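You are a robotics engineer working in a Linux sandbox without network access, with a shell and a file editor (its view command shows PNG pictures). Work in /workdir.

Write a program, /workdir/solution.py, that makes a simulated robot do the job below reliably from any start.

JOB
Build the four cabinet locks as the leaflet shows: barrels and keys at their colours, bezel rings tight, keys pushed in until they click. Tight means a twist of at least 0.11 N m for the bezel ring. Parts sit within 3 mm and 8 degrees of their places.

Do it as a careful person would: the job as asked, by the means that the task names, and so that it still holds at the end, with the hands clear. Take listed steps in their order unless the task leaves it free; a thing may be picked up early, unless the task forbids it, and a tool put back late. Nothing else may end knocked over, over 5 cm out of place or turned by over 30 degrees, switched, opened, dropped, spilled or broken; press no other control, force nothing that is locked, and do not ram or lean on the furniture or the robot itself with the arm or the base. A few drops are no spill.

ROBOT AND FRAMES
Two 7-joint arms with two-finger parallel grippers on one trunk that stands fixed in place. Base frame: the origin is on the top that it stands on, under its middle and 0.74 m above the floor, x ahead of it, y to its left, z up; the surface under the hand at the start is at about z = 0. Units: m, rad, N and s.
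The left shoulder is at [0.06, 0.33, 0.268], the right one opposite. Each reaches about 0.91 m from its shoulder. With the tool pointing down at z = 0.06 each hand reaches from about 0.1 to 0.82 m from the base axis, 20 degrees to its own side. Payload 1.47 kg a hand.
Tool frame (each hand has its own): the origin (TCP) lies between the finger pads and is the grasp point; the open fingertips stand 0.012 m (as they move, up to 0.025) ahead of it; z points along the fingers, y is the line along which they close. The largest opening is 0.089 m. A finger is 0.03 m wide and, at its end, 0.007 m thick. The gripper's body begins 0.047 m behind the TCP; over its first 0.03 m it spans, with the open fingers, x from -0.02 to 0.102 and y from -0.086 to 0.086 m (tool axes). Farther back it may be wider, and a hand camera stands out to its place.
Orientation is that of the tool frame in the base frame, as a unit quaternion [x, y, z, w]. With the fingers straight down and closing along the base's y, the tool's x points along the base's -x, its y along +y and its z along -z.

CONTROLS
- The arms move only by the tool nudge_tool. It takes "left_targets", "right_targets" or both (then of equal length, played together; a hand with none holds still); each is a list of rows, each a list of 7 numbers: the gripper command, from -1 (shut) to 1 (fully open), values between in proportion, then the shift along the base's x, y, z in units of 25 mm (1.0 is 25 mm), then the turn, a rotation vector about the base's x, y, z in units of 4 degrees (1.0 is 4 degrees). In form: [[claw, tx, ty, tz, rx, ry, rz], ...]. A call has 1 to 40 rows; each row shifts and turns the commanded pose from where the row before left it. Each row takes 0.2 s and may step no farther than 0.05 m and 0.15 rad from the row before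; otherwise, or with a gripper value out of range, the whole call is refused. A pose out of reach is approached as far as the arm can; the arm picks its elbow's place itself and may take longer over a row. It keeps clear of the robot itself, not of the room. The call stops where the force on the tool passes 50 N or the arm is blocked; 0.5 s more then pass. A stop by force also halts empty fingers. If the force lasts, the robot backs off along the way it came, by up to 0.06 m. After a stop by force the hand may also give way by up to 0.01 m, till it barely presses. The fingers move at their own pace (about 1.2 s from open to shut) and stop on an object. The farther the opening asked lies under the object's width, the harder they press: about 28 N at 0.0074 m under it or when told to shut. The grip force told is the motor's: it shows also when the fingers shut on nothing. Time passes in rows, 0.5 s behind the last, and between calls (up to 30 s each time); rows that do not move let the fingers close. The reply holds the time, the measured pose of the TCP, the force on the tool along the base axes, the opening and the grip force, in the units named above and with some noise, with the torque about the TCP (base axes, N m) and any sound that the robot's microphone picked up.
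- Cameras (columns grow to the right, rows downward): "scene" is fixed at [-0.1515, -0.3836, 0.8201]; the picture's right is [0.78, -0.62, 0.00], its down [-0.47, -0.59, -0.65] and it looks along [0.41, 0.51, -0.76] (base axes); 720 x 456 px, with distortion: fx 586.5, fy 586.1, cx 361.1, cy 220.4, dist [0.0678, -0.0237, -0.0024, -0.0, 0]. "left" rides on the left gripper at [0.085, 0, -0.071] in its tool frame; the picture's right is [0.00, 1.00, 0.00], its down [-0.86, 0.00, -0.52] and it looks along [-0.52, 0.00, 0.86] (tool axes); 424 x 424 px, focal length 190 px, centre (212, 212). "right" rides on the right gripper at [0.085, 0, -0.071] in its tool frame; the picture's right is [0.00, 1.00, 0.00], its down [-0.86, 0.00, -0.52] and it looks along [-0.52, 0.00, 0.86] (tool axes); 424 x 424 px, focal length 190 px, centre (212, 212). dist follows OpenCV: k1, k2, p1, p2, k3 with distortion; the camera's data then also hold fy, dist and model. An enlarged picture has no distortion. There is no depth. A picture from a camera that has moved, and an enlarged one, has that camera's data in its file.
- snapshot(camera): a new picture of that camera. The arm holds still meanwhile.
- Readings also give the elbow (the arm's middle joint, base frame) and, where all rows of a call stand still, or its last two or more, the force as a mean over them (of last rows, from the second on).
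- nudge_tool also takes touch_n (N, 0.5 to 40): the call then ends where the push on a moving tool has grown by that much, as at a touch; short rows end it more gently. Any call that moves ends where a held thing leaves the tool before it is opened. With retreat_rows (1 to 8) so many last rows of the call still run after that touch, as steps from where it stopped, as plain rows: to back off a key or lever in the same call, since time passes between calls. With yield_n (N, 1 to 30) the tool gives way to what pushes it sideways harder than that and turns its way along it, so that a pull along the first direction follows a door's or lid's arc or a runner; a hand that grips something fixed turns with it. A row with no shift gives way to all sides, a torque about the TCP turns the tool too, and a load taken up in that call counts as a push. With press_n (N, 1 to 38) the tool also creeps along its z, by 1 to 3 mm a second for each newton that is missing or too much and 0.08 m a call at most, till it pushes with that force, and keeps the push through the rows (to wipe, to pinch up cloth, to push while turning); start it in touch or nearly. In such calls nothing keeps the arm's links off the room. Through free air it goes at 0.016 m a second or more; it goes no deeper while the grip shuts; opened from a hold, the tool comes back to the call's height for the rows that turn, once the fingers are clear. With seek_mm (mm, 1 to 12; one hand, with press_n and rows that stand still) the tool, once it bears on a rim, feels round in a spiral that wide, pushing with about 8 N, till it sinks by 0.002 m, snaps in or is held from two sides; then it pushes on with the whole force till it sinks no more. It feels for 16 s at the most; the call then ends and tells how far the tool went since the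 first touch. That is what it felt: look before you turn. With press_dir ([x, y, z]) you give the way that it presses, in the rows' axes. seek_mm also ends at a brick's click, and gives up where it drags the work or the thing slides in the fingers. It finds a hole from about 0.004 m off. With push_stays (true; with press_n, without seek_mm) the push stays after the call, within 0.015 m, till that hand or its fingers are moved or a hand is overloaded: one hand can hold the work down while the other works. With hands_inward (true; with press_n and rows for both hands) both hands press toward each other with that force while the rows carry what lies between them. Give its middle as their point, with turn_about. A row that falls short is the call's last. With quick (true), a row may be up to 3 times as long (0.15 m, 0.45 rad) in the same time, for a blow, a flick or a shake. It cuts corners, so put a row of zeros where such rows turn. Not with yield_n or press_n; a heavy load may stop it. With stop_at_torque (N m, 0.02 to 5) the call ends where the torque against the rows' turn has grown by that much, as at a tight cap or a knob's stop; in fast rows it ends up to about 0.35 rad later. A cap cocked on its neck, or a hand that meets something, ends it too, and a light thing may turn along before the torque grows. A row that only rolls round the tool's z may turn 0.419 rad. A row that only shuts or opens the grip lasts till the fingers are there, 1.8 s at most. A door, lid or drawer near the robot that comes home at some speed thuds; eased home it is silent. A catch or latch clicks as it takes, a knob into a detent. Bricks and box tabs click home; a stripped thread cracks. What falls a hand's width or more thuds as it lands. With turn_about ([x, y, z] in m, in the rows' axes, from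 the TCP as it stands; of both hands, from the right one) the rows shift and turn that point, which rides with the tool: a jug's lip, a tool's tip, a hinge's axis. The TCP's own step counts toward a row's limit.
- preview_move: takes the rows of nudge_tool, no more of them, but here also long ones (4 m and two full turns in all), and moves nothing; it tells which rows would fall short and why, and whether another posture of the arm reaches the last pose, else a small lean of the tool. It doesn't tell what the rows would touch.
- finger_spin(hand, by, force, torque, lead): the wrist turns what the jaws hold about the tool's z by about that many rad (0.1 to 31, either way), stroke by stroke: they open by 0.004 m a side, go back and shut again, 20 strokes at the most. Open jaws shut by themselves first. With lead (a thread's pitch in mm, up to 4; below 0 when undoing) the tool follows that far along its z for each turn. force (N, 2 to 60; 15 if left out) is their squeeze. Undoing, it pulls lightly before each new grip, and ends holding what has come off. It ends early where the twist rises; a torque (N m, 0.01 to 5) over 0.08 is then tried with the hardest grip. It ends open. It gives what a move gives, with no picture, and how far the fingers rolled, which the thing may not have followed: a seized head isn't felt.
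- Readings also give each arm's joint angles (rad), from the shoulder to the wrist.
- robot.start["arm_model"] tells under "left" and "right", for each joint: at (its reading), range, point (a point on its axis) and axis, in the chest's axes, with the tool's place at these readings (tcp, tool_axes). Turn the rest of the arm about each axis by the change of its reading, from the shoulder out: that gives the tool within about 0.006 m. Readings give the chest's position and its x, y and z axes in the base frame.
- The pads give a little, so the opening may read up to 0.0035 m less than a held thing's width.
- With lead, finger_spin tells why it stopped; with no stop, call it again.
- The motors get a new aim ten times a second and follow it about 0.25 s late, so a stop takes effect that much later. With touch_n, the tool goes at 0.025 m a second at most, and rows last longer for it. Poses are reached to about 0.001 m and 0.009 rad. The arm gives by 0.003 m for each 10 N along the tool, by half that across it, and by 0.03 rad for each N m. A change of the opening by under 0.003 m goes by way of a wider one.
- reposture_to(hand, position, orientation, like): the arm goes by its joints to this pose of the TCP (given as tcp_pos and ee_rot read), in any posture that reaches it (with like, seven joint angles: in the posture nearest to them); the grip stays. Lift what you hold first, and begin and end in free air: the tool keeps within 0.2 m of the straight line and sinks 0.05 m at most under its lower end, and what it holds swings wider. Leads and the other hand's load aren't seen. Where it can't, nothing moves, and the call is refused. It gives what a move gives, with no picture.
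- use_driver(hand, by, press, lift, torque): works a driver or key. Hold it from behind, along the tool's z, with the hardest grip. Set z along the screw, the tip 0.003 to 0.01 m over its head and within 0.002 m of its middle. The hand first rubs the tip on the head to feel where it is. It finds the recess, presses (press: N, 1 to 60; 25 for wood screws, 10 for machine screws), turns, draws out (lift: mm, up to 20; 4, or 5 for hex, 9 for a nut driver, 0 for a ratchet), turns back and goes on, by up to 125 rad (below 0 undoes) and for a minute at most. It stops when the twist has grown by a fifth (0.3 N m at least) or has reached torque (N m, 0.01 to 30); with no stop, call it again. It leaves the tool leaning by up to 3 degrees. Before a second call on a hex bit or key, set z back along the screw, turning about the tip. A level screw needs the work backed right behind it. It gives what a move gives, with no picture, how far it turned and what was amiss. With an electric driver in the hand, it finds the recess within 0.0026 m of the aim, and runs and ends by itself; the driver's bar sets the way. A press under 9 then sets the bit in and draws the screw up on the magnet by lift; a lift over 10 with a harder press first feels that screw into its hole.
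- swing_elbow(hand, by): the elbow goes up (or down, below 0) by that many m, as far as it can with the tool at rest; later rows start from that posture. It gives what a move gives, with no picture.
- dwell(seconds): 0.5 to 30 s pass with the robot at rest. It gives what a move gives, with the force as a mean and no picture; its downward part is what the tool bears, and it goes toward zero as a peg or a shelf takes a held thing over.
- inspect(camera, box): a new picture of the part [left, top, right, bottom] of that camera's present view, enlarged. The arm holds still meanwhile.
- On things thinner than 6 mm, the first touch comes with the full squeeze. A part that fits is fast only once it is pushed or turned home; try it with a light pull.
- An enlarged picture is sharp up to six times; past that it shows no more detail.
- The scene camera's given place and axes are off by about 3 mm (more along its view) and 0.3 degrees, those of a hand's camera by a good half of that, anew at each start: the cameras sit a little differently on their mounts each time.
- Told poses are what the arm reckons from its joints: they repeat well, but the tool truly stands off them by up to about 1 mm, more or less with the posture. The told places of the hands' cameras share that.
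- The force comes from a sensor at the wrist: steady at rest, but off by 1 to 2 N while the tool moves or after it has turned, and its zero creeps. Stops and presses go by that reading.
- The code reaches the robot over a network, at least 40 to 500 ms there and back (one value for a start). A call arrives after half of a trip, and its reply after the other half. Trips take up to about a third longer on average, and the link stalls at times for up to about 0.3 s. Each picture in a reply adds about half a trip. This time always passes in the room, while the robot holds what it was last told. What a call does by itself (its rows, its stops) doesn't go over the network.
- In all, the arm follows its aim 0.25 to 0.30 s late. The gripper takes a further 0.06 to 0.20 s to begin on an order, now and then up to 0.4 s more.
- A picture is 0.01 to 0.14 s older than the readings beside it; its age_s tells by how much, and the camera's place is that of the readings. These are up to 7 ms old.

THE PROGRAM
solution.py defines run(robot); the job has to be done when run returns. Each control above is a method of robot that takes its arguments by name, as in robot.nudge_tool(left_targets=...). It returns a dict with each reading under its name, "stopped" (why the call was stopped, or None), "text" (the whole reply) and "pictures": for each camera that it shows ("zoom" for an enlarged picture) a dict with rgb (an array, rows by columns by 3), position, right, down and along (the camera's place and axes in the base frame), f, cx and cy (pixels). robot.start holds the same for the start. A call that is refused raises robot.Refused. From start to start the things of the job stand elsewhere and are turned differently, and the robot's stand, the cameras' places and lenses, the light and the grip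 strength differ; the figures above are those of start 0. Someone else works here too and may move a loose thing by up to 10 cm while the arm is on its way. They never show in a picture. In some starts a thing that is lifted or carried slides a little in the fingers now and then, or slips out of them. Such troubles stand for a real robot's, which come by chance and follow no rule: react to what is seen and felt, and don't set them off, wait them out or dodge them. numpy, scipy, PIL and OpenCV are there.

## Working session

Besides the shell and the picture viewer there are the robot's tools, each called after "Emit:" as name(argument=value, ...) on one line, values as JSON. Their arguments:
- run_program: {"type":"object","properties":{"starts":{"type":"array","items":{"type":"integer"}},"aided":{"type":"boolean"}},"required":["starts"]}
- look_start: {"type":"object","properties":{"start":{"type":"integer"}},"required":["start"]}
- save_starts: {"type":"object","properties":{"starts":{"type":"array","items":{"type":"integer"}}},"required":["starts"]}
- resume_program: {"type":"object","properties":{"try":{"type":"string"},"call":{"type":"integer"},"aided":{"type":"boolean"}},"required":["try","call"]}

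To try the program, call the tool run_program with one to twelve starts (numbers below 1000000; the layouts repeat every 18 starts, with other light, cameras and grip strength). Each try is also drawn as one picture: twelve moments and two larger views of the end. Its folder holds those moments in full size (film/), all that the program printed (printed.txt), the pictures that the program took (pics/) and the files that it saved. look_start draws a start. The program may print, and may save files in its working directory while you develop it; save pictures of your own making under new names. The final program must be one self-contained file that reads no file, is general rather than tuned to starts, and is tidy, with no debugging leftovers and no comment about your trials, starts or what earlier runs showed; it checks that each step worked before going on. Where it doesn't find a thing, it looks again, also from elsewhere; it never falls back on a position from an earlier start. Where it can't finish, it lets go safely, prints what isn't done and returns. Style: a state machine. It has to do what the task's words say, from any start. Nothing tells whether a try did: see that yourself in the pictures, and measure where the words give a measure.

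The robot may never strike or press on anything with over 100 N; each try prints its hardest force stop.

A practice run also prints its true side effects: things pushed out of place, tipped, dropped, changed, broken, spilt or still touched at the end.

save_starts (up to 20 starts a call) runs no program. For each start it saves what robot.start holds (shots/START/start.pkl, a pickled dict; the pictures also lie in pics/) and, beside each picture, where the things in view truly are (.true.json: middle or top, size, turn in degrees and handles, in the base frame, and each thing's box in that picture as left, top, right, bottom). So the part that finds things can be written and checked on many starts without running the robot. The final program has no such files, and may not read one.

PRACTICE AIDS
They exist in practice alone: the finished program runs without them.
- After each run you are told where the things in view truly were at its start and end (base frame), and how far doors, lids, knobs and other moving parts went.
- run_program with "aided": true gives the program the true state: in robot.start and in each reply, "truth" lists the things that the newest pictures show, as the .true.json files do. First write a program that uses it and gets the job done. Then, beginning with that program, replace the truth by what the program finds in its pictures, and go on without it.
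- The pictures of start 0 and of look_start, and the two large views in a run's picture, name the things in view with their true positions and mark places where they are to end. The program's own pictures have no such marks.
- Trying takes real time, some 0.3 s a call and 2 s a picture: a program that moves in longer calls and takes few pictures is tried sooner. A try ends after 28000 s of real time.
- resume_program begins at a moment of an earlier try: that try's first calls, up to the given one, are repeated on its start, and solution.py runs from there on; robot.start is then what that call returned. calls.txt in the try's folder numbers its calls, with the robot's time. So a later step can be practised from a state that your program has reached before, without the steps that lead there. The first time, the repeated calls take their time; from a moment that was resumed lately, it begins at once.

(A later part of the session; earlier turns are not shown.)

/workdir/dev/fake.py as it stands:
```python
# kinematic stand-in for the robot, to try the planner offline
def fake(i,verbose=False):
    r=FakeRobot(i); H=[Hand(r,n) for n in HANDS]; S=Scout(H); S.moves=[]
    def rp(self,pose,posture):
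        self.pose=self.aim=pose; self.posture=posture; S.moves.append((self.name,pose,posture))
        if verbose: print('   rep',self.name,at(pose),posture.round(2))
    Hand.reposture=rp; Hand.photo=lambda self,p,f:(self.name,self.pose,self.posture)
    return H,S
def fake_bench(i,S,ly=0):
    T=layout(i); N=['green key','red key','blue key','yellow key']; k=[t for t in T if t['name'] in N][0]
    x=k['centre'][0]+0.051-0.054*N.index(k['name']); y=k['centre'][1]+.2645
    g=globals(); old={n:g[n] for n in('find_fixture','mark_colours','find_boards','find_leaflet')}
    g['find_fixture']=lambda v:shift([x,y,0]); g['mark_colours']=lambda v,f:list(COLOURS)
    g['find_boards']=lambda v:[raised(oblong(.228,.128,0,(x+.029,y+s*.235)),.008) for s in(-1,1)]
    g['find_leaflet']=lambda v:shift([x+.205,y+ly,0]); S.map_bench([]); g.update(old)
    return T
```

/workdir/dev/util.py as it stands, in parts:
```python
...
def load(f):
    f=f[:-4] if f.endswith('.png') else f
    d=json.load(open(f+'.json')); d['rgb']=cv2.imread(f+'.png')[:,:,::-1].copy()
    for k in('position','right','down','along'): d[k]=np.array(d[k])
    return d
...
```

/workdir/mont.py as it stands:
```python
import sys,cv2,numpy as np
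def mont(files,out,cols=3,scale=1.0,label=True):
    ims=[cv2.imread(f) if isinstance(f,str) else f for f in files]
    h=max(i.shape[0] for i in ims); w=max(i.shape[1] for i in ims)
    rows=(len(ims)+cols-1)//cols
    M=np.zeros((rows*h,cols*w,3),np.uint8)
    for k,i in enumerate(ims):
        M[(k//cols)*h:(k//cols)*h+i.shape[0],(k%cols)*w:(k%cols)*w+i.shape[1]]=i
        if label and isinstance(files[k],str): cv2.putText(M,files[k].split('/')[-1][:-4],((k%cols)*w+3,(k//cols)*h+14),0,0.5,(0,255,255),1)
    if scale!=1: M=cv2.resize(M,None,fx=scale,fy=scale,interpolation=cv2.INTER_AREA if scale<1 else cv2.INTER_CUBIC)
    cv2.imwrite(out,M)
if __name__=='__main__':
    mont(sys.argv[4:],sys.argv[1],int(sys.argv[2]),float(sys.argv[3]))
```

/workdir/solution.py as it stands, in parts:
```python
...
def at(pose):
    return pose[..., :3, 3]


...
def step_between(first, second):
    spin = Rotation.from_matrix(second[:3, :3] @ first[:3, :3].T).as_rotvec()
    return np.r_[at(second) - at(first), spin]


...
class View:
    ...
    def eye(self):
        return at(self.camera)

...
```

Emit:
run_program(starts=[38,39,40,43,44,45,48,49,50,51,52,53], aided=true)

```text
start 38: the program ran to its end; ended at 313 s after 143 calls; force stops 0; side effects: none; picture: runs/010_start38/film.png
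truly, at the start (base frame, m): lock housing middle [0.357, 0.108, 0.018], turned -5.0 degrees; red barrel middle [0.336, -0.085, 0.017], turned 74.0 degrees; lock housing middle [0.153, 0.163, 0.018], turned 21.0 degrees; yellow barrel middle [0.21, -0.124, 0.025], turned 106.0 degrees; lock housing middle [0.328, 0.002, 0.013], turned 90.0 degrees; green barrel middle [0.384, -0.079, 0.017], turned -57.0 degrees; lock housing middle [0.127, -0.01, 0.018], turned 48.0 degrees; blue barrel middle [0.249, -0.157, 0.025], turned -90.0 degrees; bezel ring middle [0.065, 0.134, 0.007], turned 144.0 degrees; red key middle [0.249, -0.216, 0.033], turned -90.0 degrees; bezel ring middle [0.329, 0.248, 0.015], turned -40.0 degrees; yellow key middle [0.357, -0.216, 0.033], turned -90.0 degrees; bezel ring middle [0.273, 0.384, 0.007], turned 122.0 degrees; green key middle [0.195, -0.216, 0.033], turned -90.0 degrees; bezel ring middle [0.388, 0.306, 0.015], turned 160.0 degrees; blue key middle [0.303, -0.216, 0.033], turned -90.0 degrees
truly, at the end (base frame, m): lock housing middle [0.357, 0.108, 0.018], turned -5.0 degrees; red barrel middle [0.336, -0.085, 0.017], turned 74.0 degrees; lock housing middle [0.153, 0.163, 0.018], turned 21.0 degrees; yellow barrel middle [0.21, -0.124, 0.025], turned 106.0 degrees; lock housing middle [0.328, 0.002, 0.013], turned 90.0 degrees; green barrel middle [0.384, -0.079, 0.017], turned -57.0 degrees; lock housing middle [0.127, -0.01, 0.018], turned 48.0 degrees; blue barrel middle [0.249, -0.157, 0.025], turned -90.0 degrees; bezel ring middle [0.065, 0.134, 0.007], turned 144.0 degrees; red key middle [0.249, -0.216, 0.033], turned -90.0 degrees; bezel ring middle [0.329, 0.248, 0.015], turned -40.0 degrees; yellow key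 middle [0.357, -0.216, 0.033], turned -90.0 degrees; bezel ring middle [0.273, 0.384, 0.007], turned 122.0 degrees; green key middle [0.195, -0.216, 0.033], turned -90.0 degrees; bezel ring middle [0.388, 0.306, 0.015], turned 160.0 degrees; blue key middle [0.303, -0.216, 0.033], turned -90.0 degrees
tiles 12 50.57393217086792
True
OFF calib right [ 1.12 -0.15  0.    2.24  0.    1.05  0.42] [ 1.   -0.15  0.11  2.24  0.02  1.05  0.4 ] None
OFF calib right [ 1.12  0.    0.    2.39  0.    0.75 -1.68] [ 0.99  0.    0.13  2.39  0.    0.75 -1.68] None
OFF lock housing right [ 0.89  0.03  0.    2.37  0.    0.74 -1.2 ] [ 1.06  0.03 -0.17  2.37  0.    0.74 -1.2 ] None
OFF lock housing right [0.89 0.03 0.   2.37 0.   0.74 0.19] [ 1.04  0.03 -0.15  2.36  0.    0.75  0.19] None
REFUSED lock housing right [0.075 0.128 0.147] [ 1.55  0.07 -0.01  2.21  0.    0.87 -0.2 ] it found no way there; nothing moved
REFUSED lock housing right [0.075 0.128 0.147] [ 1.55  0.07 -0.01  2.21  0.    0.87 -0.2 ] it found no way there; nothing moved
REFUSED lock housing right [0.075 0.128 0.147] [ 1.55  0.07 -0.01  2.21  0.    0.87 -0.2 ] it found no way there; nothing moved
REFUSED lock housing right [0.075 0.128 0.147] [ 1.55  0.07 -0.01  2.21  0.    0.87 -0.2 ] it found no way there; nothing moved
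REFUSED lock housing right [0.075 0.128 0.147] [ 1.55  0.07 -0.01  2.21  0.    0.87 -0.2 ] it found no way there; nothing moved
REFUSED lock housing right [0.075 0.128 0.147] [ 1.55  0.07 -0.01  2.21  0.    0.87 -0.2 ] it found no way there; nothing moved
REFUSED lock housing right [0.075 0.128 0.147] [ 1.55  0.07 -0.01  2.21  0.    0.87 -0.2 ] it found no way there; nothing moved
REFUSED lock housing right [0.075 0.128 0.147] [ 1.55  0.07 -0.01  2.21  0.    0.87 -0.2 ] it found no way there; nothing moved
REFUSED lock housing right [0.075 0.128 0.147] [ 1.55  0.07 -0.01  2.21  0.    0.87 -0.2 ] it found no way there; nothing moved
REFUSED lock housing right [0.075 0.128 0.147] [ 1.55  0.07 -0.01  2.21  0.    0.87 -0.2 ] it found no way there; nothing moved
REFUSED lock housing right [0.075 0.128 0.147] [ 1.55  0.07 -0.01  2.21  0.    0.87 -0.2 ] it found no way there; nothing moved
REFUSED lock housing right [0.075 0.128 0.147] [ 1.55  0.07 -0.01  2.21  0.    0.87 -0.2 ] it found no way there; nothing moved
OFF false left [ 1.11 -0.02  0.    2.4   0.    0.76  1.11] [ 0.99 -0.02  0.12  2.4  -0.    0.76  1.12] None
wall 729.2604703903198 62

start 39: the program did not end by itself; ended at 142 s after 48 calls; force stops 0; side effects: none; picture: runs/010_start39/film.png
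truly, at the start (base frame, m): lock housing middle [0.396, 0.059, 0.018], turned 114.0 degrees; red barrel middle [0.388, -0.101, 0.017], turned 170.0 degrees; lock housing middle [0.151, 0.093, 0.018], turned 139.0 degrees; yellow barrel middle [0.18, -0.001, 0.017], turned 39.0 degrees; lock housing middle [0.276, 0.34, 0.026], turned 61.0 degrees; green barrel middle [0.382, -0.032, 0.017], turned -77.0 degrees; lock housing middle [0.232, 0.005, 0.018], turned -139.0 degrees; blue barrel middle [0.423, -0.009, 0.017], turned 60.0 degrees; bezel ring middle [0.072, 0.098, 0.007], turned 18.0 degrees; red key middle [0.299, -0.216, 0.033], turned -90.0 degrees; bezel ring middle [0.429, 0.145, 0.007], turned -172.0 degrees; yellow key middle [0.407, -0.216, 0.033], turned -90.0 degrees; bezel ring middle [0.295, 0.26, 0.015], turned -95.0 degrees; green key middle [0.245, -0.216, 0.033], turned -90.0 degrees; bezel ring middle [0.438, 0.211, 0.011], turned -64.0 degrees; blue key middle [0.353, -0.216, 0.033], turned -90.0 degrees
truly, at the end (base frame, m): lock housing middle [0.396, 0.059, 0.018], turned 114.0 degrees; red barrel middle [0.388, -0.101, 0.017], turned 170.0 degrees; lock housing middle [0.151, 0.093, 0.018], turned 139.0 degrees; yellow barrel middle [0.18, -0.001, 0.017], turned 39.0 degrees; lock housing middle [0.276, 0.34, 0.026], turned 61.0 degrees; green barrel middle [0.382, -0.032, 0.017], turned -77.0 degrees; lock housing middle [0.232, 0.005, 0.018], turned -139.0 degrees; blue barrel middle [0.423, -0.009, 0.017], turned 60.0 degrees; bezel ring middle [0.072, 0.098, 0.007], turned 18.0 degrees; bezel ring middle [0.429, 0.145, 0.007], turned -172.0 degrees; bezel ring middle [0.295, 0.26, 0.015], turned -95.0 degrees; bezel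 ring middle [0.438, 0.211, 0.011], turned -64.0 degrees; cabinet lock leaflet middle [0.606, 0.049, 0.133], turned -94.0 degrees
tiles 12 43.745361328125
True
OFF calib right [ 1.01 -0.06  0.    2.14 -0.    1.06 -1.78] [ 0.9  -0.06  0.11  2.14  0.01  1.06 -1.78] None
OFF calib right [ 1.01 -0.06  0.    2.15 -0.    1.06  0.32] [ 0.81 -0.06  0.2   2.14  0.01  1.06  0.3 ] None

start 40: the program ran to its end; ended at 328 s after 132 calls; force stops 0; side effects: none; picture: runs/010_start40/film.png
truly, at the start (base frame, m): lock housing middle [0.189, -0.053, 0.018], turned -32.0 degrees; red barrel middle [0.376, -0.108, 0.017], turned -1.0 degrees; lock housing middle [0.423, 0.122, 0.018], turned 125.0 degrees; yellow barrel middle [0.129, -0.086, 0.017], turned -110.0 degrees; lock housing middle [0.113, 0.147, 0.018], turned 145.0 degrees; green barrel middle [0.467, -0.23, 0.007], turned -74.0 degrees; lock housing middle [0.126, 0.045, 0.018], turned -96.0 degrees; blue barrel middle [0.336, -0.211, 0.025], turned 47.0 degrees; bezel ring middle [0.202, 0.212, 0.011], turned 93.0 degrees; red key middle [0.299, -0.266, 0.033], turned -90.0 degrees; bezel ring middle [0.309, 0.21, 0.015], turned -39.0 degrees; yellow key middle [0.407, -0.266, 0.033], turned -90.0 degrees; bezel ring middle [0.353, 0.263, 0.015], turned -90.0 degrees; green key middle [0.245, -0.266, 0.033], turned -90.0 degrees; bezel ring middle [0.373, 0.214, 0.015], turned 36.0 degrees; blue key middle [0.353, -0.266, 0.033], turned -90.0 degrees
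truly, at the end (base frame, m): lock housing middle [0.189, -0.053, 0.018], turned -32.0 degrees; red barrel middle [0.376, -0.108, 0.017], turned -1.0 degrees; lock housing middle [0.423, 0.122, 0.018], turned 125.0 degrees; yellow barrel middle [0.129, -0.086, 0.017], turned -110.0 degrees; lock housing middle [0.113, 0.147, 0.018], turned 145.0 degrees; green barrel middle [0.467, -0.23, 0.007], turned -74.0 degrees; lock housing middle [0.126, 0.045, 0.018], turned -96.0 degrees; blue barrel middle [0.336, -0.211, 0.025], turned 47.0 degrees; bezel ring middle [0.202, 0.212, 0.011], turned 93.0 degrees; red key middle [0.299, -0.266, 0.033], turned -90.0 degrees; bezel ring middle [0.309, 0.21, 0.015], turned -39.0 degrees; yellow key middle [0.407, -0.266, 0.033], turned -90.0 degrees; bezel ring middle [0.353, 0.263, 0.015], turned -90.0 degrees; green key middle [0.245, -0.266, 0.033], turned -90.0 degrees; bezel ring middle [0.373, 0.214, 0.015], turned 36.0 degrees; blue key middle [0.353, -0.266, 0.033], turned -90.0 degrees
tiles 12 47.20520329475403
True
OFF calib left [ 0.96 -0.2   0.    2.29  0.    1.05  2.35] [ 0.86 -0.2   0.09  2.29  0.02  1.05  2.34] None
OFF calib left [ 0.96 -0.04  0.    2.44  0.    0.74  2.35] [ 0.84 -0.04  0.12  2.44  0.01  0.74  2.34] None
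OFF calib left [ 0.96 -0.04  0.    2.44  0.    0.74  0.26] [ 0.85 -0.04  0.11  2.44 -0.    0.74  0.26] None
OFF calib right [ 0.95 -0.05  0.    2.45  0.    0.74  2.35] [ 0.84 -0.05  0.1   2.45  0.    0.74  2.34] None
OFF red barrel right [ 0.61 -0.1   0.    2.51  0.    0.74  0.96] [ 0.5  -0.1   0.12  2.51  0.02  0.74  0.94] None
OFF false left [ 0.86 -0.02  0.    2.41  0.    0.76 -0.54] [ 0.98 -0.02 -0.12  2.41 -0.    0.76 -0.54] None
wall 701.2271072864532 62

start 43: the program ran to its end; ended at 245 s after 132 calls; force stops 0; side effects: none; picture: runs/010_start43/film.png
truly, at the start (base frame, m): lock housing middle [0.448, -0.049, 0.018], turned -100.0 degrees; red barrel middle [0.32, -0.223, 0.027], turned -154.0 degrees; lock housing middle [0.076, -0.071, 0.018], turned -90.0 degrees; yellow barrel middle [0.245, -0.331, 0.025], turned -150.0 degrees; lock housing middle [0.485, 0.169, 0.018], turned -128.0 degrees; green barrel middle [0.456, -0.311, 0.017], turned -171.0 degrees; lock housing middle [0.296, -0.102, 0.028], turned 51.0 degrees; blue barrel middle [0.368, -0.202, 0.017], turned 80.0 degrees; bezel ring middle [0.209, 0.198, 0.011], turned -4.0 degrees; red key middle [0.299, -0.366, 0.033], turned -90.0 degrees; bezel ring middle [0.269, 0.166, 0.015], turned 97.0 degrees; yellow key middle [0.407, -0.366, 0.033], turned -90.0 degrees; bezel ring middle [0.38, -0.003, 0.007], turned 89.0 degrees; green key middle [0.245, -0.366, 0.033], turned -90.0 degrees; bezel ring middle [0.45, 0.014, 0.007], turned 101.0 degrees; blue key middle [0.353, -0.366, 0.033], turned -90.0 degrees
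truly, at the end (base frame, m): lock housing middle [0.448, -0.049, 0.018], turned -100.0 degrees; red barrel middle [0.32, -0.223, 0.027], turned -154.0 degrees; lock housing middle [0.076, -0.071, 0.018], turned -90.0 degrees; yellow barrel middle [0.245, -0.331, 0.025], turned -150.0 degrees; lock housing middle [0.485, 0.169, 0.018], turned -128.0 degrees; green barrel middle [0.456, -0.311, 0.017], turned -171.0 degrees; lock housing middle [0.296, -0.102, 0.028], turned 51.0 degrees; blue barrel middle [0.368, -0.202, 0.017], turned 80.0 degrees; bezel ring middle [0.209, 0.198, 0.011], turned -4.0 degrees; red key middle [0.299, -0.366, 0.033], turned -90.0 degrees; bezel ring middle [0.269, 0.166, 0.015], turned 97.0 degrees; yellow key middle [0.407, -0.366, 0.033], turned -90.0 degrees; bezel ring middle [0.38, -0.003, 0.007], turned 89.0 degrees; green key middle [0.245, -0.366, 0.033], turned -90.0 degrees; bezel ring middle [0.45, 0.014, 0.007], turned 101.0 degrees; blue key middle [0.353, -0.366, 0.033], turned -90.0 degrees
tiles 12 44.704291582107544
True
OFF calib left [ 1.07  0.09  0.    1.97 -0.    1.08 -1.72] [ 0.91  0.09  0.17  1.97 -0.02  1.08 -1.71] None
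OFF calib left [ 1.07  0.09  0.    1.97 -0.    1.08  0.37] [ 0.95  0.09  0.13  1.97 -0.01  1.08  0.38] None
OFF calib left [ 1.07  0.22  0.    2.11 -0.    0.81 -1.72] [ 0.97  0.22  0.1   2.11 -0.04  0.81 -1.7 ] None
wall 670.059900522232 62

start 44: the program ran to its end; ended at 286 s after 127 calls; force stops 0; side effects: none; picture: runs/010_start44/film.png
truly, at the start (base frame, m): lock housing middle [0.367, 0.103, 0.018], turned 99.0 degrees; red barrel middle [0.293, -0.142, 0.025], turned 86.0 degrees; lock housing middle [0.148, 0.159, 0.018], turned -90.0 degrees; lock housing middle [0.193, -0.087, 0.018], turned -86.0 degrees; green barrel middle [0.332, -0.16, 0.025], turned -152.0 degrees; lock housing middle [0.304, -0.028, 0.018], turned -109.0 degrees; blue barrel middle [0.228, -0.178, 0.025], turned 157.0 degrees; bezel ring middle [0.139, 0.388, 0.007], turned -115.0 degrees; red key middle [0.249, -0.216, 0.033], turned -90.0 degrees; bezel ring middle [0.226, 0.237, 0.015], turned 117.0 degrees; yellow key middle [0.357, -0.216, 0.033], turned -90.0 degrees; bezel ring middle [0.254, 0.296, 0.015], turned 56.0 degrees; green key middle [0.195, -0.216, 0.033], turned -90.0 degrees; bezel ring middle [0.383, 0.221, 0.012], turned -29.0 degrees; blue key middle [0.303, -0.216, 0.033], turned -90.0 degrees; cabinet lock leaflet middle [0.568, 0.104, 0.133], turned -92.0 degrees
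truly, at the end (base frame, m): lock housing middle [0.367, 0.103, 0.018], turned 99.0 degrees; red barrel middle [0.293, -0.142, 0.025], turned 86.0 degrees; lock housing middle [0.148, 0.159, 0.018], turned -90.0 degrees; lock housing middle [0.193, -0.087, 0.018], turned -86.0 degrees; green barrel middle [0.332, -0.16, 0.025], turned -152.0 degrees; lock housing middle [0.304, -0.028, 0.018], turned -109.0 degrees; blue barrel middle [0.228, -0.178, 0.025], turned 157.0 degrees; bezel ring middle [0.139, 0.388, 0.007], turned -115.0 degrees; red key middle [0.249, -0.216, 0.033], turned -90.0 degrees; bezel ring middle [0.226, 0.237, 0.015], turned 117.0 degrees; yellow key middle [0.357, -0.216, 0.033], turned -90.0 degrees; bezel ring middle [0.254, 0.296, 0.015], turned 56.0 degrees; green key middle [0.195, -0.216, 0.033], turned -90.0 degrees; bezel ring middle [0.383, 0.221, 0.012], turned -29.0 degrees; blue key middle [0.303, -0.216, 0.033], turned -90.0 degrees; cabinet lock leaflet middle [0.568, 0.104, 0.133], turned -92.0 degrees
tiles 12 47.63164210319519
True
OFF calib right [ 1.12 -0.    0.    2.39 -0.    0.75 -1.67] [ 0.99  0.    0.13  2.39  0.    0.75 -1.68] None
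REFUSED lock housing right [0.156 0.15  0.158] [ 1.37  0.15  0.    2.08 -0.    0.92 -1.42] it found no way there; nothing moved
OFF false left [ 1.11 -0.02  0.    2.4   0.    0.76  0.06] [ 0.96 -0.01  0.15  2.4   0.    0.76  0.05] None
wall 680.894476890564 60

start 45: the program ran to its end; ended at 255 s after 129 calls; force stops 0; side effects: none; picture: runs/010_start45/film.png
truly, at the start (base frame, m): lock housing middle [0.538, 0.144, 0.018], turned 154.0 degrees; red barrel middle [0.353, -0.257, 0.025], turned -90.0 degrees; lock housing middle [0.263, 0.09, 0.015], turned -136.0 degrees; yellow barrel middle [0.19, -0.09, 0.017], turned -21.0 degrees; lock housing middle [0.206, 0.053, 0.018], turned 175.0 degrees; green barrel middle [0.368, -0.202, 0.017], turned -179.0 degrees; lock housing middle [0.148, 0.044, 0.018], turned 150.0 degrees; blue barrel middle [0.196, -0.124, 0.017], turned -102.0 degrees; bezel ring middle [0.157, 0.225, 0.007], turned 50.0 degrees; red key middle [0.299, -0.316, 0.033], turned -90.0 degrees; bezel ring middle [0.264, 0.315, 0.007], turned -24.0 degrees; yellow key middle [0.407, -0.316, 0.033], turned -90.0 degrees; bezel ring middle [0.274, 0.191, 0.015], turned -140.0 degrees; green key middle [0.245, -0.316, 0.033], turned -90.0 degrees; bezel ring middle [0.339, 0.301, 0.007], turned 94.0 degrees; blue key middle [0.353, -0.316, 0.033], turned -90.0 degrees
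truly, at the end (base frame, m): lock housing middle [0.538, 0.144, 0.018], turned 154.0 degrees; red barrel middle [0.353, -0.257, 0.025], turned -90.0 degrees; lock housing middle [0.263, 0.09, 0.015], turned -136.0 degrees; yellow barrel middle [0.19, -0.09, 0.017], turned -21.0 degrees; lock housing middle [0.206, 0.053, 0.018], turned 175.0 degrees; green barrel middle [0.368, -0.202, 0.017], turned -179.0 degrees; lock housing middle [0.148, 0.044, 0.018], turned 150.0 degrees; blue barrel middle [0.196, -0.124, 0.017], turned -102.0 degrees; bezel ring middle [0.157, 0.225, 0.007], turned 50.0 degrees; red key middle [0.299, -0.316, 0.033], turned -90.0 degrees; bezel ring middle [0.264, 0.315, 0.007], turned -24.0 degrees; yellow key middle [0.407, -0.316, 0.033], turned -90.0 degrees; bezel ring middle [0.274, 0.191, 0.015], turned -140.0 degrees; green key middle [0.245, -0.316, 0.033], turned -90.0 degrees; bezel ring middle [0.339, 0.301, 0.007], turned 94.0 degrees; blue key middle [0.353, -0.316, 0.033], turned -90.0 degrees
tiles 12 40.97116708755493
True
OFF calib left [ 1.02 -0.06  0.    2.14 -0.    1.06  0.32] [ 0.85 -0.06  0.17  2.14  0.01  1.06  0.31] None
OFF calib left [ 1.02  0.09  0.    2.28 -0.    0.77  0.32] [ 0.88  0.09  0.14  2.28 -0.02  0.77  0.34] None
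OFF calib left [ 1.02  0.09  0.    2.28 -0.    0.77 -1.77] [ 0.9   0.09  0.12  2.28 -0.01  0.77 -1.76] None
wall 650.6944761276245 62

start 48: the program ran to its end; ended at 310 s after 135 calls; force stops 0; side effects: none; picture: runs/010_start48/film.png
truly, at the start (base frame, m): lock housing middle [0.354, 0.036, 0.018], turned 55.0 degrees; red barrel middle [0.336, -0.213, 0.025], turned -134.0 degrees; lock housing middle [0.078, 0.015, 0.018], turned 111.0 degrees; yellow barrel middle [0.219, -0.121, 0.017], turned 106.0 degrees; lock housing middle [0.077, 0.217, 0.018], turned -147.0 degrees; green barrel middle [0.373, -0.202, 0.025], turned -14.0 degrees; lock housing middle [0.153, -0.034, 0.018], turned -42.0 degrees; blue barrel middle [0.318, -0.152, 0.007], turned 0.0 degrees; bezel ring middle [0.14, 0.1, 0.007], turned -26.0 degrees; red key middle [0.299, -0.266, 0.033], turned -90.0 degrees; bezel ring middle [0.395, 0.246, 0.015], turned 116.0 degrees; yellow key middle [0.407, -0.266, 0.033], turned -90.0 degrees; bezel ring middle [0.422, 0.103, 0.007], turned 134.0 degrees; green key middle [0.245, -0.266, 0.033], turned -90.0 degrees; bezel ring middle [0.416, 0.186, 0.015], turned 14.0 degrees; blue key middle [0.353, -0.266, 0.033], turned -90.0 degrees
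truly, at the end (base frame, m): lock housing middle [0.354, 0.036, 0.018], turned 55.0 degrees; red barrel middle [0.336, -0.213, 0.025], turned -134.0 degrees; lock housing middle [0.078, 0.015, 0.018], turned 111.0 degrees; yellow barrel middle [0.219, -0.121, 0.017], turned 106.0 degrees; lock housing middle [0.077, 0.217, 0.018], turned -147.0 degrees; green barrel middle [0.373, -0.202, 0.025], turned -14.0 degrees; lock housing middle [0.153, -0.034, 0.018], turned -42.0 degrees; blue barrel middle [0.318, -0.152, 0.007], turned 0.0 degrees; bezel ring middle [0.14, 0.1, 0.007], turned -26.0 degrees; red key middle [0.299, -0.266, 0.033], turned -90.0 degrees; bezel ring middle [0.395, 0.246, 0.015], turned 116.0 degrees; yellow key middle [0.407, -0.266, 0.033], turned -90.0 degrees; bezel ring middle [0.422, 0.103, 0.007], turned 134.0 degrees; green key middle [0.245, -0.266, 0.033], turned -90.0 degrees; bezel ring middle [0.416, 0.186, 0.015], turned 14.0 degrees; blue key middle [0.353, -0.266, 0.033], turned -90.0 degrees
tiles 12 45.08166146278381
True
OFF calib left [ 0.96 -0.2   0.    2.29  0.    1.05  2.35] [ 0.85 -0.2   0.1   2.29  0.02  1.05  2.33] None
OFF calib left [ 0.96 -0.04  0.    2.44  0.    0.74  2.35] [ 0.83 -0.04  0.12  2.44  0.01  0.74  2.35] None
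OFF calib left [ 0.96 -0.04  0.    2.44  0.    0.74  0.26] [ 0.84 -0.04  0.12  2.44  0.    0.74  0.26] None
OFF calib left [ 0.96 -0.04  0.    2.44  0.    0.74 -1.84] [ 0.86 -0.04  0.1   2.44  0.    0.74 -1.84] None
OFF lock housing right [ 1.3  -0.16  0.    2.43  0.25  1.05  0.81] [ 1.18 -0.17  0.11  2.43  0.27  1.05  0.79] None
OFF lock housing right [ 1.34 -0.09  0.    2.48  0.28  0.91  0.8 ] [ 1.19 -0.09  0.14  2.48  0.29  0.92  0.79] None
OFF lock housing right [1.43 0.02 0.   2.34 0.11 1.03 0.31] [1.23 0.02 0.2  2.35 0.11 1.02 0.31] None
OFF lock housing right [ 0.89  0.15  0.    2.2   0.    0.79 -1.2 ] [ 0.79  0.15  0.1   2.2  -0.02  0.79 -1.18] None
REFUSED lock housing right [0.097 0.2   0.115] [1.44 0.27 0.   2.1  0.36 0.67 1.86] it found no way there; nothing moved
REFUSED lock housing right [0.09  0.195 0.115] [1.48 0.22 0.   2.19 0.3  0.54 2.29] it found no way there; nothing moved
REFUSED lock housing right [0.081 0.192 0.115] [1.52 0.19 0.   2.25 0.13 0.45 2.8 ] it found no way there; nothing moved
REFUSED lock housing right [0.097 0.2   0.115] [1.44 0.27 0.   2.1  0.36 0.67 1.86] it found no way there; nothing moved
wall 703.3967621326447 62

start 49: the program ran to its end; ended at 292 s after 129 calls; force stops 0; side effects: none; picture: runs/010_start49/film.png
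truly, at the start (base frame, m): lock housing middle [0.356, 0.344, 0.026], turned -61.0 degrees; red barrel middle [0.267, -0.141, 0.025], turned 71.0 degrees; lock housing middle [0.149, 0.035, 0.018], turned -147.0 degrees; yellow barrel middle [0.228, -0.129, 0.025], turned -138.0 degrees; lock housing middle [0.435, 0.066, 0.018], turned 164.0 degrees; green barrel middle [0.365, -0.187, 0.025], turned 135.0 degrees; lock housing middle [0.204, 0.019, 0.018], turned -133.0 degrees; blue barrel middle [0.302, -0.064, 0.027], turned 52.0 degrees; bezel ring middle [0.061, 0.215, 0.007], turned 66.0 degrees; red key middle [0.299, -0.216, 0.033], turned -90.0 degrees; bezel ring middle [0.282, 0.225, 0.015], turned 131.0 degrees; yellow key middle [0.407, -0.216, 0.033], turned -90.0 degrees; bezel ring middle [0.391, 0.21, 0.012], turned -89.0 degrees; green key middle [0.245, -0.216, 0.033], turned -90.0 degrees; bezel ring middle [0.511, 0.316, 0.007], turned -92.0 degrees; blue key middle [0.353, -0.216, 0.033], turned -90.0 degrees
truly, at the end (base frame, m): lock housing middle [0.356, 0.344, 0.026], turned -61.0 degrees; lock housing middle [0.435, 0.066, 0.018], turned 164.0 degrees; blue barrel middle [0.302, -0.064, 0.027], turned 52.0 degrees; red key middle [0.299, -0.216, 0.033], turned -90.0 degrees; bezel ring middle [0.282, 0.225, 0.015], turned 131.0 degrees; bezel ring middle [0.391, 0.21, 0.012], turned -89.0 degrees; green key middle [0.245, -0.216, 0.033], turned -90.0 degrees; bezel ring middle [0.511, 0.316, 0.007], turned -92.0 degrees; blue key middle [0.353, -0.216, 0.033], turned -90.0 degrees; cabinet lock leaflet middle [0.604, 0.03, 0.133], turned -90.0 degrees; grease tin middle [0.326, -0.695, 0.01], turned -90.0 degrees; flat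 box lid flap middle [0.336, -0.783, 0.002], turned to 0.0 degrees (shut 90.0, open 0.0)
truly, parts that move: flat box lid flap turns from 90 (shut) to 0 (open) degrees: 0 at the start, 0 to 0 on the way, 0 at the end
tiles 12 49.357967138290405
True
OFF calib right [ 1.01 -0.07  0.    2.16  0.    1.06  0.32] [ 0.83 -0.07  0.18  2.15  0.01  1.06  0.31] None
OFF calib right [1.01 0.08 0.   2.3  0.   0.77 0.32] [ 0.81  0.08  0.21  2.3  -0.02  0.77  0.33] None
OFF calib right [ 1.01  0.08  0.    2.3   0.    0.77 -1.78] [ 0.88  0.08  0.13  2.3  -0.02  0.76 -1.77] None
OFF bezel ring left [ 0.03  0.12  0.    2.28 -0.    0.75  1.43] [ 0.13  0.12 -0.1   2.28  0.02  0.75  1.41] None
OFF false left [ 1.01  0.06  0.    2.31 -0.    0.78  1.35] [ 0.86  0.06  0.14  2.31 -0.02  0.77  1.36] None
wall 688.8745965957642 62

start 50: the program ran to its end; ended at 252 s after 131 calls; force stops 0; side effects: none; picture: runs/010_start50/film.png
truly, at the start (base frame, m): lock housing middle [0.445, -0.119, 0.018], turned 100.0 degrees; red barrel middle [0.384, -0.176, 0.017], turned -2.0 degrees; lock housing middle [0.254, -0.165, 0.028], turned 113.0 degrees; yellow barrel middle [0.226, -0.232, 0.017], turned 115.0 degrees; lock housing middle [0.308, 0.117, 0.026], turned 58.0 degrees; green barrel middle [0.472, -0.365, 0.017], turned 91.0 degrees; lock housing middle [0.394, 0.158, 0.026], turned 133.0 degrees; blue barrel middle [0.175, -0.239, 0.017], turned -104.0 degrees; bezel ring middle [0.152, 0.064, 0.007], turned 6.0 degrees; red key middle [0.299, -0.366, 0.033], turned -90.0 degrees; bezel ring middle [0.164, 0.231, 0.007], turned 11.0 degrees; yellow key middle [0.407, -0.366, 0.033], turned -90.0 degrees; bezel ring middle [0.267, 0.284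, 0.007], turned -130.0 degrees; green key middle [0.245, -0.366, 0.033], turned -90.0 degrees; bezel ring middle [0.45, 0.204, 0.011], turned 95.0 degrees; blue key middle [0.353, -0.366, 0.033], turned -90.0 degrees
truly, at the end (base frame, m): lock housing middle [0.445, -0.119, 0.018], turned 100.0 degrees; red barrel middle [0.384, -0.176, 0.017], turned -2.0 degrees; lock housing middle [0.254, -0.165, 0.028], turned 113.0 degrees; yellow barrel middle [0.226, -0.232, 0.017], turned 115.0 degrees; lock housing middle [0.308, 0.117, 0.026], turned 58.0 degrees; green barrel middle [0.472, -0.365, 0.017], turned 91.0 degrees; lock housing middle [0.394, 0.158, 0.026], turned 133.0 degrees; blue barrel middle [0.175, -0.239, 0.017], turned -104.0 degrees; bezel ring middle [0.152, 0.064, 0.007], turned 6.0 degrees; red key middle [0.299, -0.366, 0.033], turned -90.0 degrees; bezel ring middle [0.164, 0.231, 0.007], turned 11.0 degrees; yellow key middle [0.407, -0.366, 0.033], turned -90.0 degrees; bezel ring middle [0.267, 0.284, 0.007], turned -130.0 degrees; green key middle [0.245, -0.366, 0.033], turned -90.0 degrees; bezel ring middle [0.45, 0.204, 0.011], turned 95.0 degrees; blue key middle [0.353, -0.366, 0.033], turned -90.0 degrees
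tiles 12 36.876808881759644
True
OFF calib left [ 1.07  0.09  0.    1.97 -0.    1.08 -1.73] [ 0.88  0.09  0.19  1.97 -0.02  1.09 -1.71] None
OFF calib left [ 1.07  0.09  0.    1.97 -0.    1.08  0.37] [ 0.92  0.09  0.15  1.97 -0.02  1.08  0.38] None
OFF bezel ring right [ 1.34 -0.02  0.    2.45  0.    0.71  0.64] [ 0.98 -0.02  0.36  2.45  0.01  0.72  0.63] None
OFF bezel ring right [ 1.34 -0.02  0.    2.45  0.    0.71 -1.1 ] [ 0.99 -0.02  0.36  2.45  0.01  0.71 -1.1 ] None
wall 676.7212347984314 62

start 51: the program did not end by itself; ended at 78 s after 52 calls; force stops 0; side effects: none; picture: runs/010_start51/film.png
truly, at the start (base frame, m): lock housing middle [0.341, 0.12, 0.018], turned 43.0 degrees; red barrel middle [0.353, -0.104, 0.017], turned -171.0 degrees; lock housing middle [0.308, 0.371, 0.018], turned 176.0 degrees; yellow barrel middle [0.083, -0.217, 0.017], turned 42.0 degrees; lock housing middle [0.021, 0.224, 0.018], turned -111.0 degrees; green barrel middle [0.405, -0.161, 0.017], turned 164.0 degrees; lock housing middle [0.351, 0.059, 0.018], turned 67.0 degrees; blue barrel middle [0.271, -0.211, 0.025], turned -63.0 degrees; bezel ring middle [0.148, 0.183, 0.011], turned -63.0 degrees; red key middle [0.249, -0.266, 0.033], turned -90.0 degrees; bezel ring middle [0.211, 0.207, 0.015], turned 67.0 degrees; yellow key middle [0.357, -0.266, 0.033], turned -90.0 degrees; bezel ring middle [0.43, 0.302, 0.007], turned -22.0 degrees; green key middle [0.195, -0.266, 0.033], turned -90.0 degrees; bezel ring middle [0.375, 0.304, 0.012], turned -20.0 degrees; blue key middle [0.303, -0.266, 0.033], turned -90.0 degrees
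truly, at the end (base frame, m): lock housing middle [0.341, 0.12, 0.018], turned 43.0 degrees; red barrel middle [0.353, -0.104, 0.017], turned -171.0 degrees; lock housing middle [0.308, 0.371, 0.018], turned 176.0 degrees; yellow barrel middle [0.083, -0.217, 0.017], turned 42.0 degrees; lock housing middle [0.021, 0.224, 0.018], turned -111.0 degrees; green barrel middle [0.405, -0.161, 0.017], turned 164.0 degrees; lock housing middle [0.351, 0.059, 0.018], turned 67.0 degrees; blue barrel middle [0.271, -0.211, 0.025], turned -63.0 degrees; bezel ring middle [0.148, 0.183, 0.011], turned -63.0 degrees; red key middle [0.249, -0.266, 0.033], turned -90.0 degrees; bezel ring middle [0.211, 0.207, 0.015], turned 67.0 degrees; yellow key middle [0.357, -0.266, 0.033], turned -90.0 degrees; bezel ring middle [0.43, 0.302, 0.007], turned -22.0 degrees; green key middle [0.195, -0.266, 0.033], turned -90.0 degrees; bezel ring middle [0.375, 0.304, 0.012], turned -20.0 degrees; blue key middle [0.303, -0.266, 0.033], turned -90.0 degrees
tiles 12 42.57858753204346
True

start 52: the program ran to its end; ended at 298 s after 137 calls; force stops 0; side effects: none; picture: runs/010_start52/film.png
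truly, at the start (base frame, m): lock housing middle [0.222, 0.241, 0.026], turned -24.0 degrees; red barrel middle [0.37, -0.267, 0.025], turned 83.0 degrees; lock housing middle [0.107, 0.087, 0.018], turned -102.0 degrees; yellow barrel middle [0.182, -0.157, 0.017], turned -51.0 degrees; lock housing middle [0.509, 0.203, 0.018], turned -49.0 degrees; green barrel middle [0.449, -0.155, 0.017], turned 96.0 degrees; lock housing middle [0.165, -0.013, 0.018], turned -169.0 degrees; blue barrel middle [0.262, -0.149, 0.027], turned 28.0 degrees; bezel ring middle [0.121, 0.193, 0.007], turned -109.0 degrees; red key middle [0.299, -0.316, 0.033], turned -90.0 degrees; bezel ring middle [0.325, 0.175, 0.015], turned -42.0 degrees; yellow key middle [0.407, -0.316, 0.033], turned -90.0 degrees; bezel ring middle [0.382, 0.213, 0.015], turned 177.0 degrees; green key middle [0.245, -0.316, 0.033], turned -90.0 degrees; bezel ring middle [0.451, 0.165, 0.011], turned 149.0 degrees; blue key middle [0.353, -0.316, 0.033], turned -90.0 degrees
truly, at the end (base frame, m): lock housing middle [0.222, 0.241, 0.026], turned -24.0 degrees; red barrel middle [0.37, -0.267, 0.025], turned 83.0 degrees; lock housing middle [0.107, 0.087, 0.018], turned -102.0 degrees; yellow barrel middle [0.182, -0.157, 0.017], turned -51.0 degrees; lock housing middle [0.509, 0.203, 0.018], turned -49.0 degrees; green barrel middle [0.449, -0.155, 0.017], turned 96.0 degrees; lock housing middle [0.165, -0.013, 0.018], turned -169.0 degrees; blue barrel middle [0.262, -0.149, 0.027], turned 28.0 degrees; bezel ring middle [0.121, 0.193, 0.007], turned -109.0 degrees; red key middle [0.299, -0.316, 0.033], turned -90.0 degrees; bezel ring middle [0.325, 0.175, 0.015], turned -42.0 degrees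; yellow key middle [0.407, -0.316, 0.033], turned -90.0 degrees; bezel ring middle [0.382, 0.213, 0.015], turned 177.0 degrees; green key middle [0.245, -0.316, 0.033], turned -90.0 degrees; bezel ring middle [0.451, 0.165, 0.011], turned 149.0 degrees; blue key middle [0.353, -0.316, 0.033], turned -90.0 degrees
tiles 12 42.91760182380676
True
OFF calib left [ 1.02 -0.05  0.    2.14 -0.    1.06  0.32] [ 0.86 -0.06  0.16  2.14  0.01  1.05  0.31] None
OFF calib left [ 1.02  0.09  0.    2.28 -0.    0.77  0.32] [ 0.9   0.09  0.12  2.28 -0.02  0.77  0.33] None
OFF lock housing right [ 1.46 -0.    0.    2.39  0.    0.76  0.06] [ 1.23  0.    0.23  2.38 -0.    0.76  0.07] None
OFF false right [ 0.83 -0.05  0.    2.44  0.    0.75  0.48] [ 0.73 -0.06  0.1   2.44  0.01  0.75  0.48] None
OFF false right [ 1.05 -0.02  0.    2.41  0.    0.76  0.35] [ 0.83 -0.02  0.21  2.41  0.01  0.76  0.34] None
wall 697.6212663650513 62

start 53: the program did not end by itself; ended at 94 s after 56 calls; force stops 0; side effects: none; picture: runs/010_start53/film.png
truly, at the start (base frame, m): lock housing middle [0.305, 0.047, 0.028], turned 25.0 degrees; red barrel middle [0.398, 0.016, 0.017], turned -100.0 degrees; lock housing middle [0.431, 0.393, 0.018], turned 4.0 degrees; yellow barrel middle [0.207, -0.096, 0.017], turned -157.0 degrees; lock housing middle [0.399, 0.263, 0.026], turned -95.0 degrees; green barrel middle [0.397, -0.056, 0.017], turned 162.0 degrees; lock housing middle [0.171, -0.018, 0.018], turned 140.0 degrees; blue barrel middle [0.268, -0.152, 0.025], turned -168.0 degrees; bezel ring middle [0.123, 0.261, 0.007], turned -111.0 degrees; red key middle [0.299, -0.216, 0.033], turned -90.0 degrees; bezel ring middle [0.318, 0.262, 0.015], turned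 -96.0 degrees; yellow key middle [0.407, -0.216, 0.033], turned -90.0 degrees; bezel ring middle [0.333, 0.314, 0.015], turned -90.0 degrees; green key middle [0.245, -0.216, 0.033], turned -90.0 degrees; bezel ring middle [0.442, 0.142, 0.007], turned 152.0 degrees; blue key middle [0.353, -0.216, 0.033], turned -90.0 degrees
truly, at the end (base frame, m): lock housing middle [0.305, 0.047, 0.028], turned 25.0 degrees; red barrel middle [0.398, 0.016, 0.017], turned -100.0 degrees; lock housing middle [0.431, 0.393, 0.018], turned 4.0 degrees; yellow barrel middle [0.207, -0.096, 0.017], turned -157.0 degrees; lock housing middle [0.399, 0.263, 0.026], turned -95.0 degrees; green barrel middle [0.397, -0.056, 0.017], turned 162.0 degrees; lock housing middle [0.171, -0.018, 0.018], turned 140.0 degrees; blue barrel middle [0.268, -0.152, 0.025], turned -168.0 degrees; red key middle [0.299, -0.216, 0.033], turned -90.0 degrees; bezel ring middle [0.318, 0.262, 0.015], turned -96.0 degrees; yellow key middle [0.407, -0.216, 0.033], turned -90.0 degrees; bezel ring middle [0.333, 0.314, 0.015], turned -90.0 degrees; green key middle [0.245, -0.216, 0.033], turned -90.0 degrees; bezel ring middle [0.442, 0.142, 0.007], turned 152.0 degrees; blue key middle [0.353, -0.216, 0.033], turned -90.0 degrees; cabinet lock leaflet middle [0.59, 0.052, 0.133], turned -94.0 degrees
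tiles 12 48.41322684288025
True
OFF calib right [ 1.02 -0.07  0.    2.15  0.    1.06  0.32] [ 0.84 -0.07  0.17  2.15  0.01  1.06  0.3 ] None
OFF calib right [1.02 0.08 0.   2.3  0.   0.77 0.32] [ 0.84  0.08  0.18  2.29 -0.02  0.77  0.33] None
OFF calib right [ 1.02  0.08  0.    2.3   0.    0.77 -1.77] [ 0.89  0.08  0.13  2.29 -0.01  0.77 -1.76] None
```

View /workdir/runs/010_start49/film.png

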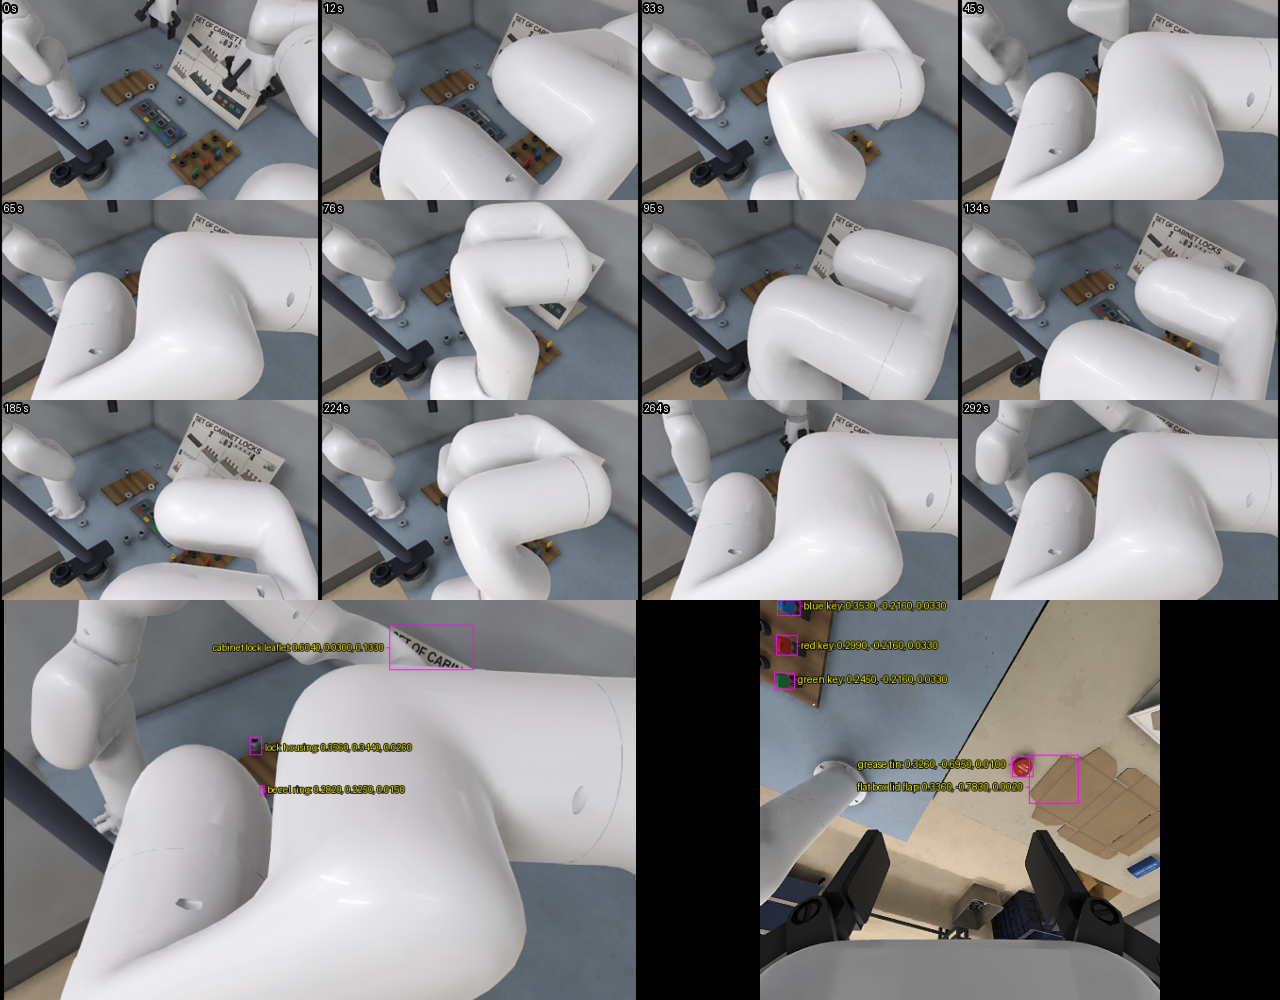

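```bash
cd /workdir
cat > /tmp/t.py <<'E'
exec(open('/workdir/dev/lib.py').read()); exec(open('/workdir/dev/fake.py').read())
E=[]
for n in (38,40,43,44,45,48,49,50,52):
    truth,log,sk,F=pickle.load(open(f'runs/010_start{n}/log.pkl','rb'))
    H,S=fake(n%18); fake_bench(n%18,S)
    print(n,'fix',(step_between(S.fixture,F)*1000).round(1)[[0,1,5]],{h:(step_between(np.eye(4),s)*1000).round(1) for h,s in sk.items()})
    E+=[step_between(e['aim'],e['pose'])*1000 for e in log]
    if n in(38,44,48):
        for k,e in enumerate(log):
            if e['point'][0]<.16 and .12<e['point'][1]<.23 and e['tag']!='survey': print('    ',k,e['tag'],e['hand'],at(e['pose']),e['q'])
E=np.array(E); print(E.mean(0),E.std(0),abs(E).max(0))
E
python3 /tmp/t.py; grep -n -B3 -A3 -i refus runs/010_start44/calls.txt | head -20
```

```text
38 fix [-0.9 -0.4  2. ] {'left': array([ 0.8, -1.8,  0.3,  2.3, -1.8, -1.2]), 'right': array([-0.4, -0.3, -2.9,  1.7,  3.7,  3.6])}
     46 bezel ring right [0.0659 0.1343 0.1067] [ 1.506  0.154  0.052  2.231 -0.012  0.757 -1.576]
     47 bezel ring right [0.0646 0.1342 0.1074] [ 1.569  0.154 -0.009  2.229  0.002  0.763 -0.182]
     48 lock housing right [0.1532 0.1632 0.1176] [ 1.913  0.286 -0.553  2.066  0.195  0.841  0.55 ]
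     49 lock housing right [0.1528 0.1628 0.1178] [ 1.356  0.243  0.03   2.073 -0.01   0.826 -0.356]
40 fix [-0.4 -0.7  1.8] {'left': array([-0.3,  0.1,  2. ,  1.8,  0.8, -1.2]), 'right': array([ 1. , -0.3,  2. , -1.4,  0.7, -0.8])}
43 fix [-0.4  0.1  3.7] {'left': array([ 1. , -0.4, -3.7, -1.2, -0.2, -3.1]), 'right': array([ 0.5, -0.5, -0.9,  2.3, -4.5, -2.9])}
44 fix [-0.6 -0.7 -0.7] {'left': array([-0.5,  0.5,  0.6, -0.1,  2. , -0.7]), 'right': array([ 1. , -0.7,  0. ,  2.6,  1. ,  0.4])}
     44 lock housing right [0.149  0.1587 0.1185] [ 1.358  0.229  0.033  2.091 -0.007  0.824  0.698]
     45 lock housing right [0.1489 0.1591 0.1182] [ 1.353  0.227  0.04   2.096 -0.017  0.817 -0.34 ]
45 fix [-0.7 -0.6 -0.8] {'left': array([ 1.2,  0.1, -1.7,  0.1,  1.3, -1.1]), 'right': array([ 0.1,  1. , -0.2,  1.5, -0.9, -0.2])}
48 fix [-0.4 -0.7 -0.6] {'left': array([-2.9,  0.2,  2.1,  4.1, -1.2, -0.4]), 'right': array([ 1.6,  2.5,  0.6,  1.7,  2.4, -0.7])}
     52 lock housing right [0.1252 0.1755 0.0944] [ 1.208  0.262  0.049  2.241  1.141  0.702 -2.122]
     53 lock housing right [0.0884 0.1537 0.0942] [ 1.241  0.225  0.028  2.627 -0.716 -0.456  0.281]
49 fix [ 0.1 -1.2  0.4] {'left': array([-1.1,  1.8,  1.6, -0.8,  3.7,  1.3]), 'right': array([ 2.1,  1.3,  0.1, -0.6, -2.3, -0.4])}
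50 fix [ 0.6 -0.9  3.8] {'left': array([-0.9,  1.4, -0.2,  3.6,  1. , -1.5]), 'right': array([-0.7,  1.1,  2.9,  0.4,  0.3,  0.6])}
52 fix [0.3 0.4 2.6] {'left': array([ 0.8, -1.1,  3.4, -1.3,  1.3,  0.3]), 'right': array([ 1.6, -0.2,  1.8,  2.5, -1.2, -1.6])}
[-0.0157 -0.012  -0.0843 -0.0437  0.0699  0.0342] [0.4108 0.3715 0.2995 2.3657 2.58   2.4345] [1.4    1.5117 1.1    8.2046 9.263  7.2555]
```

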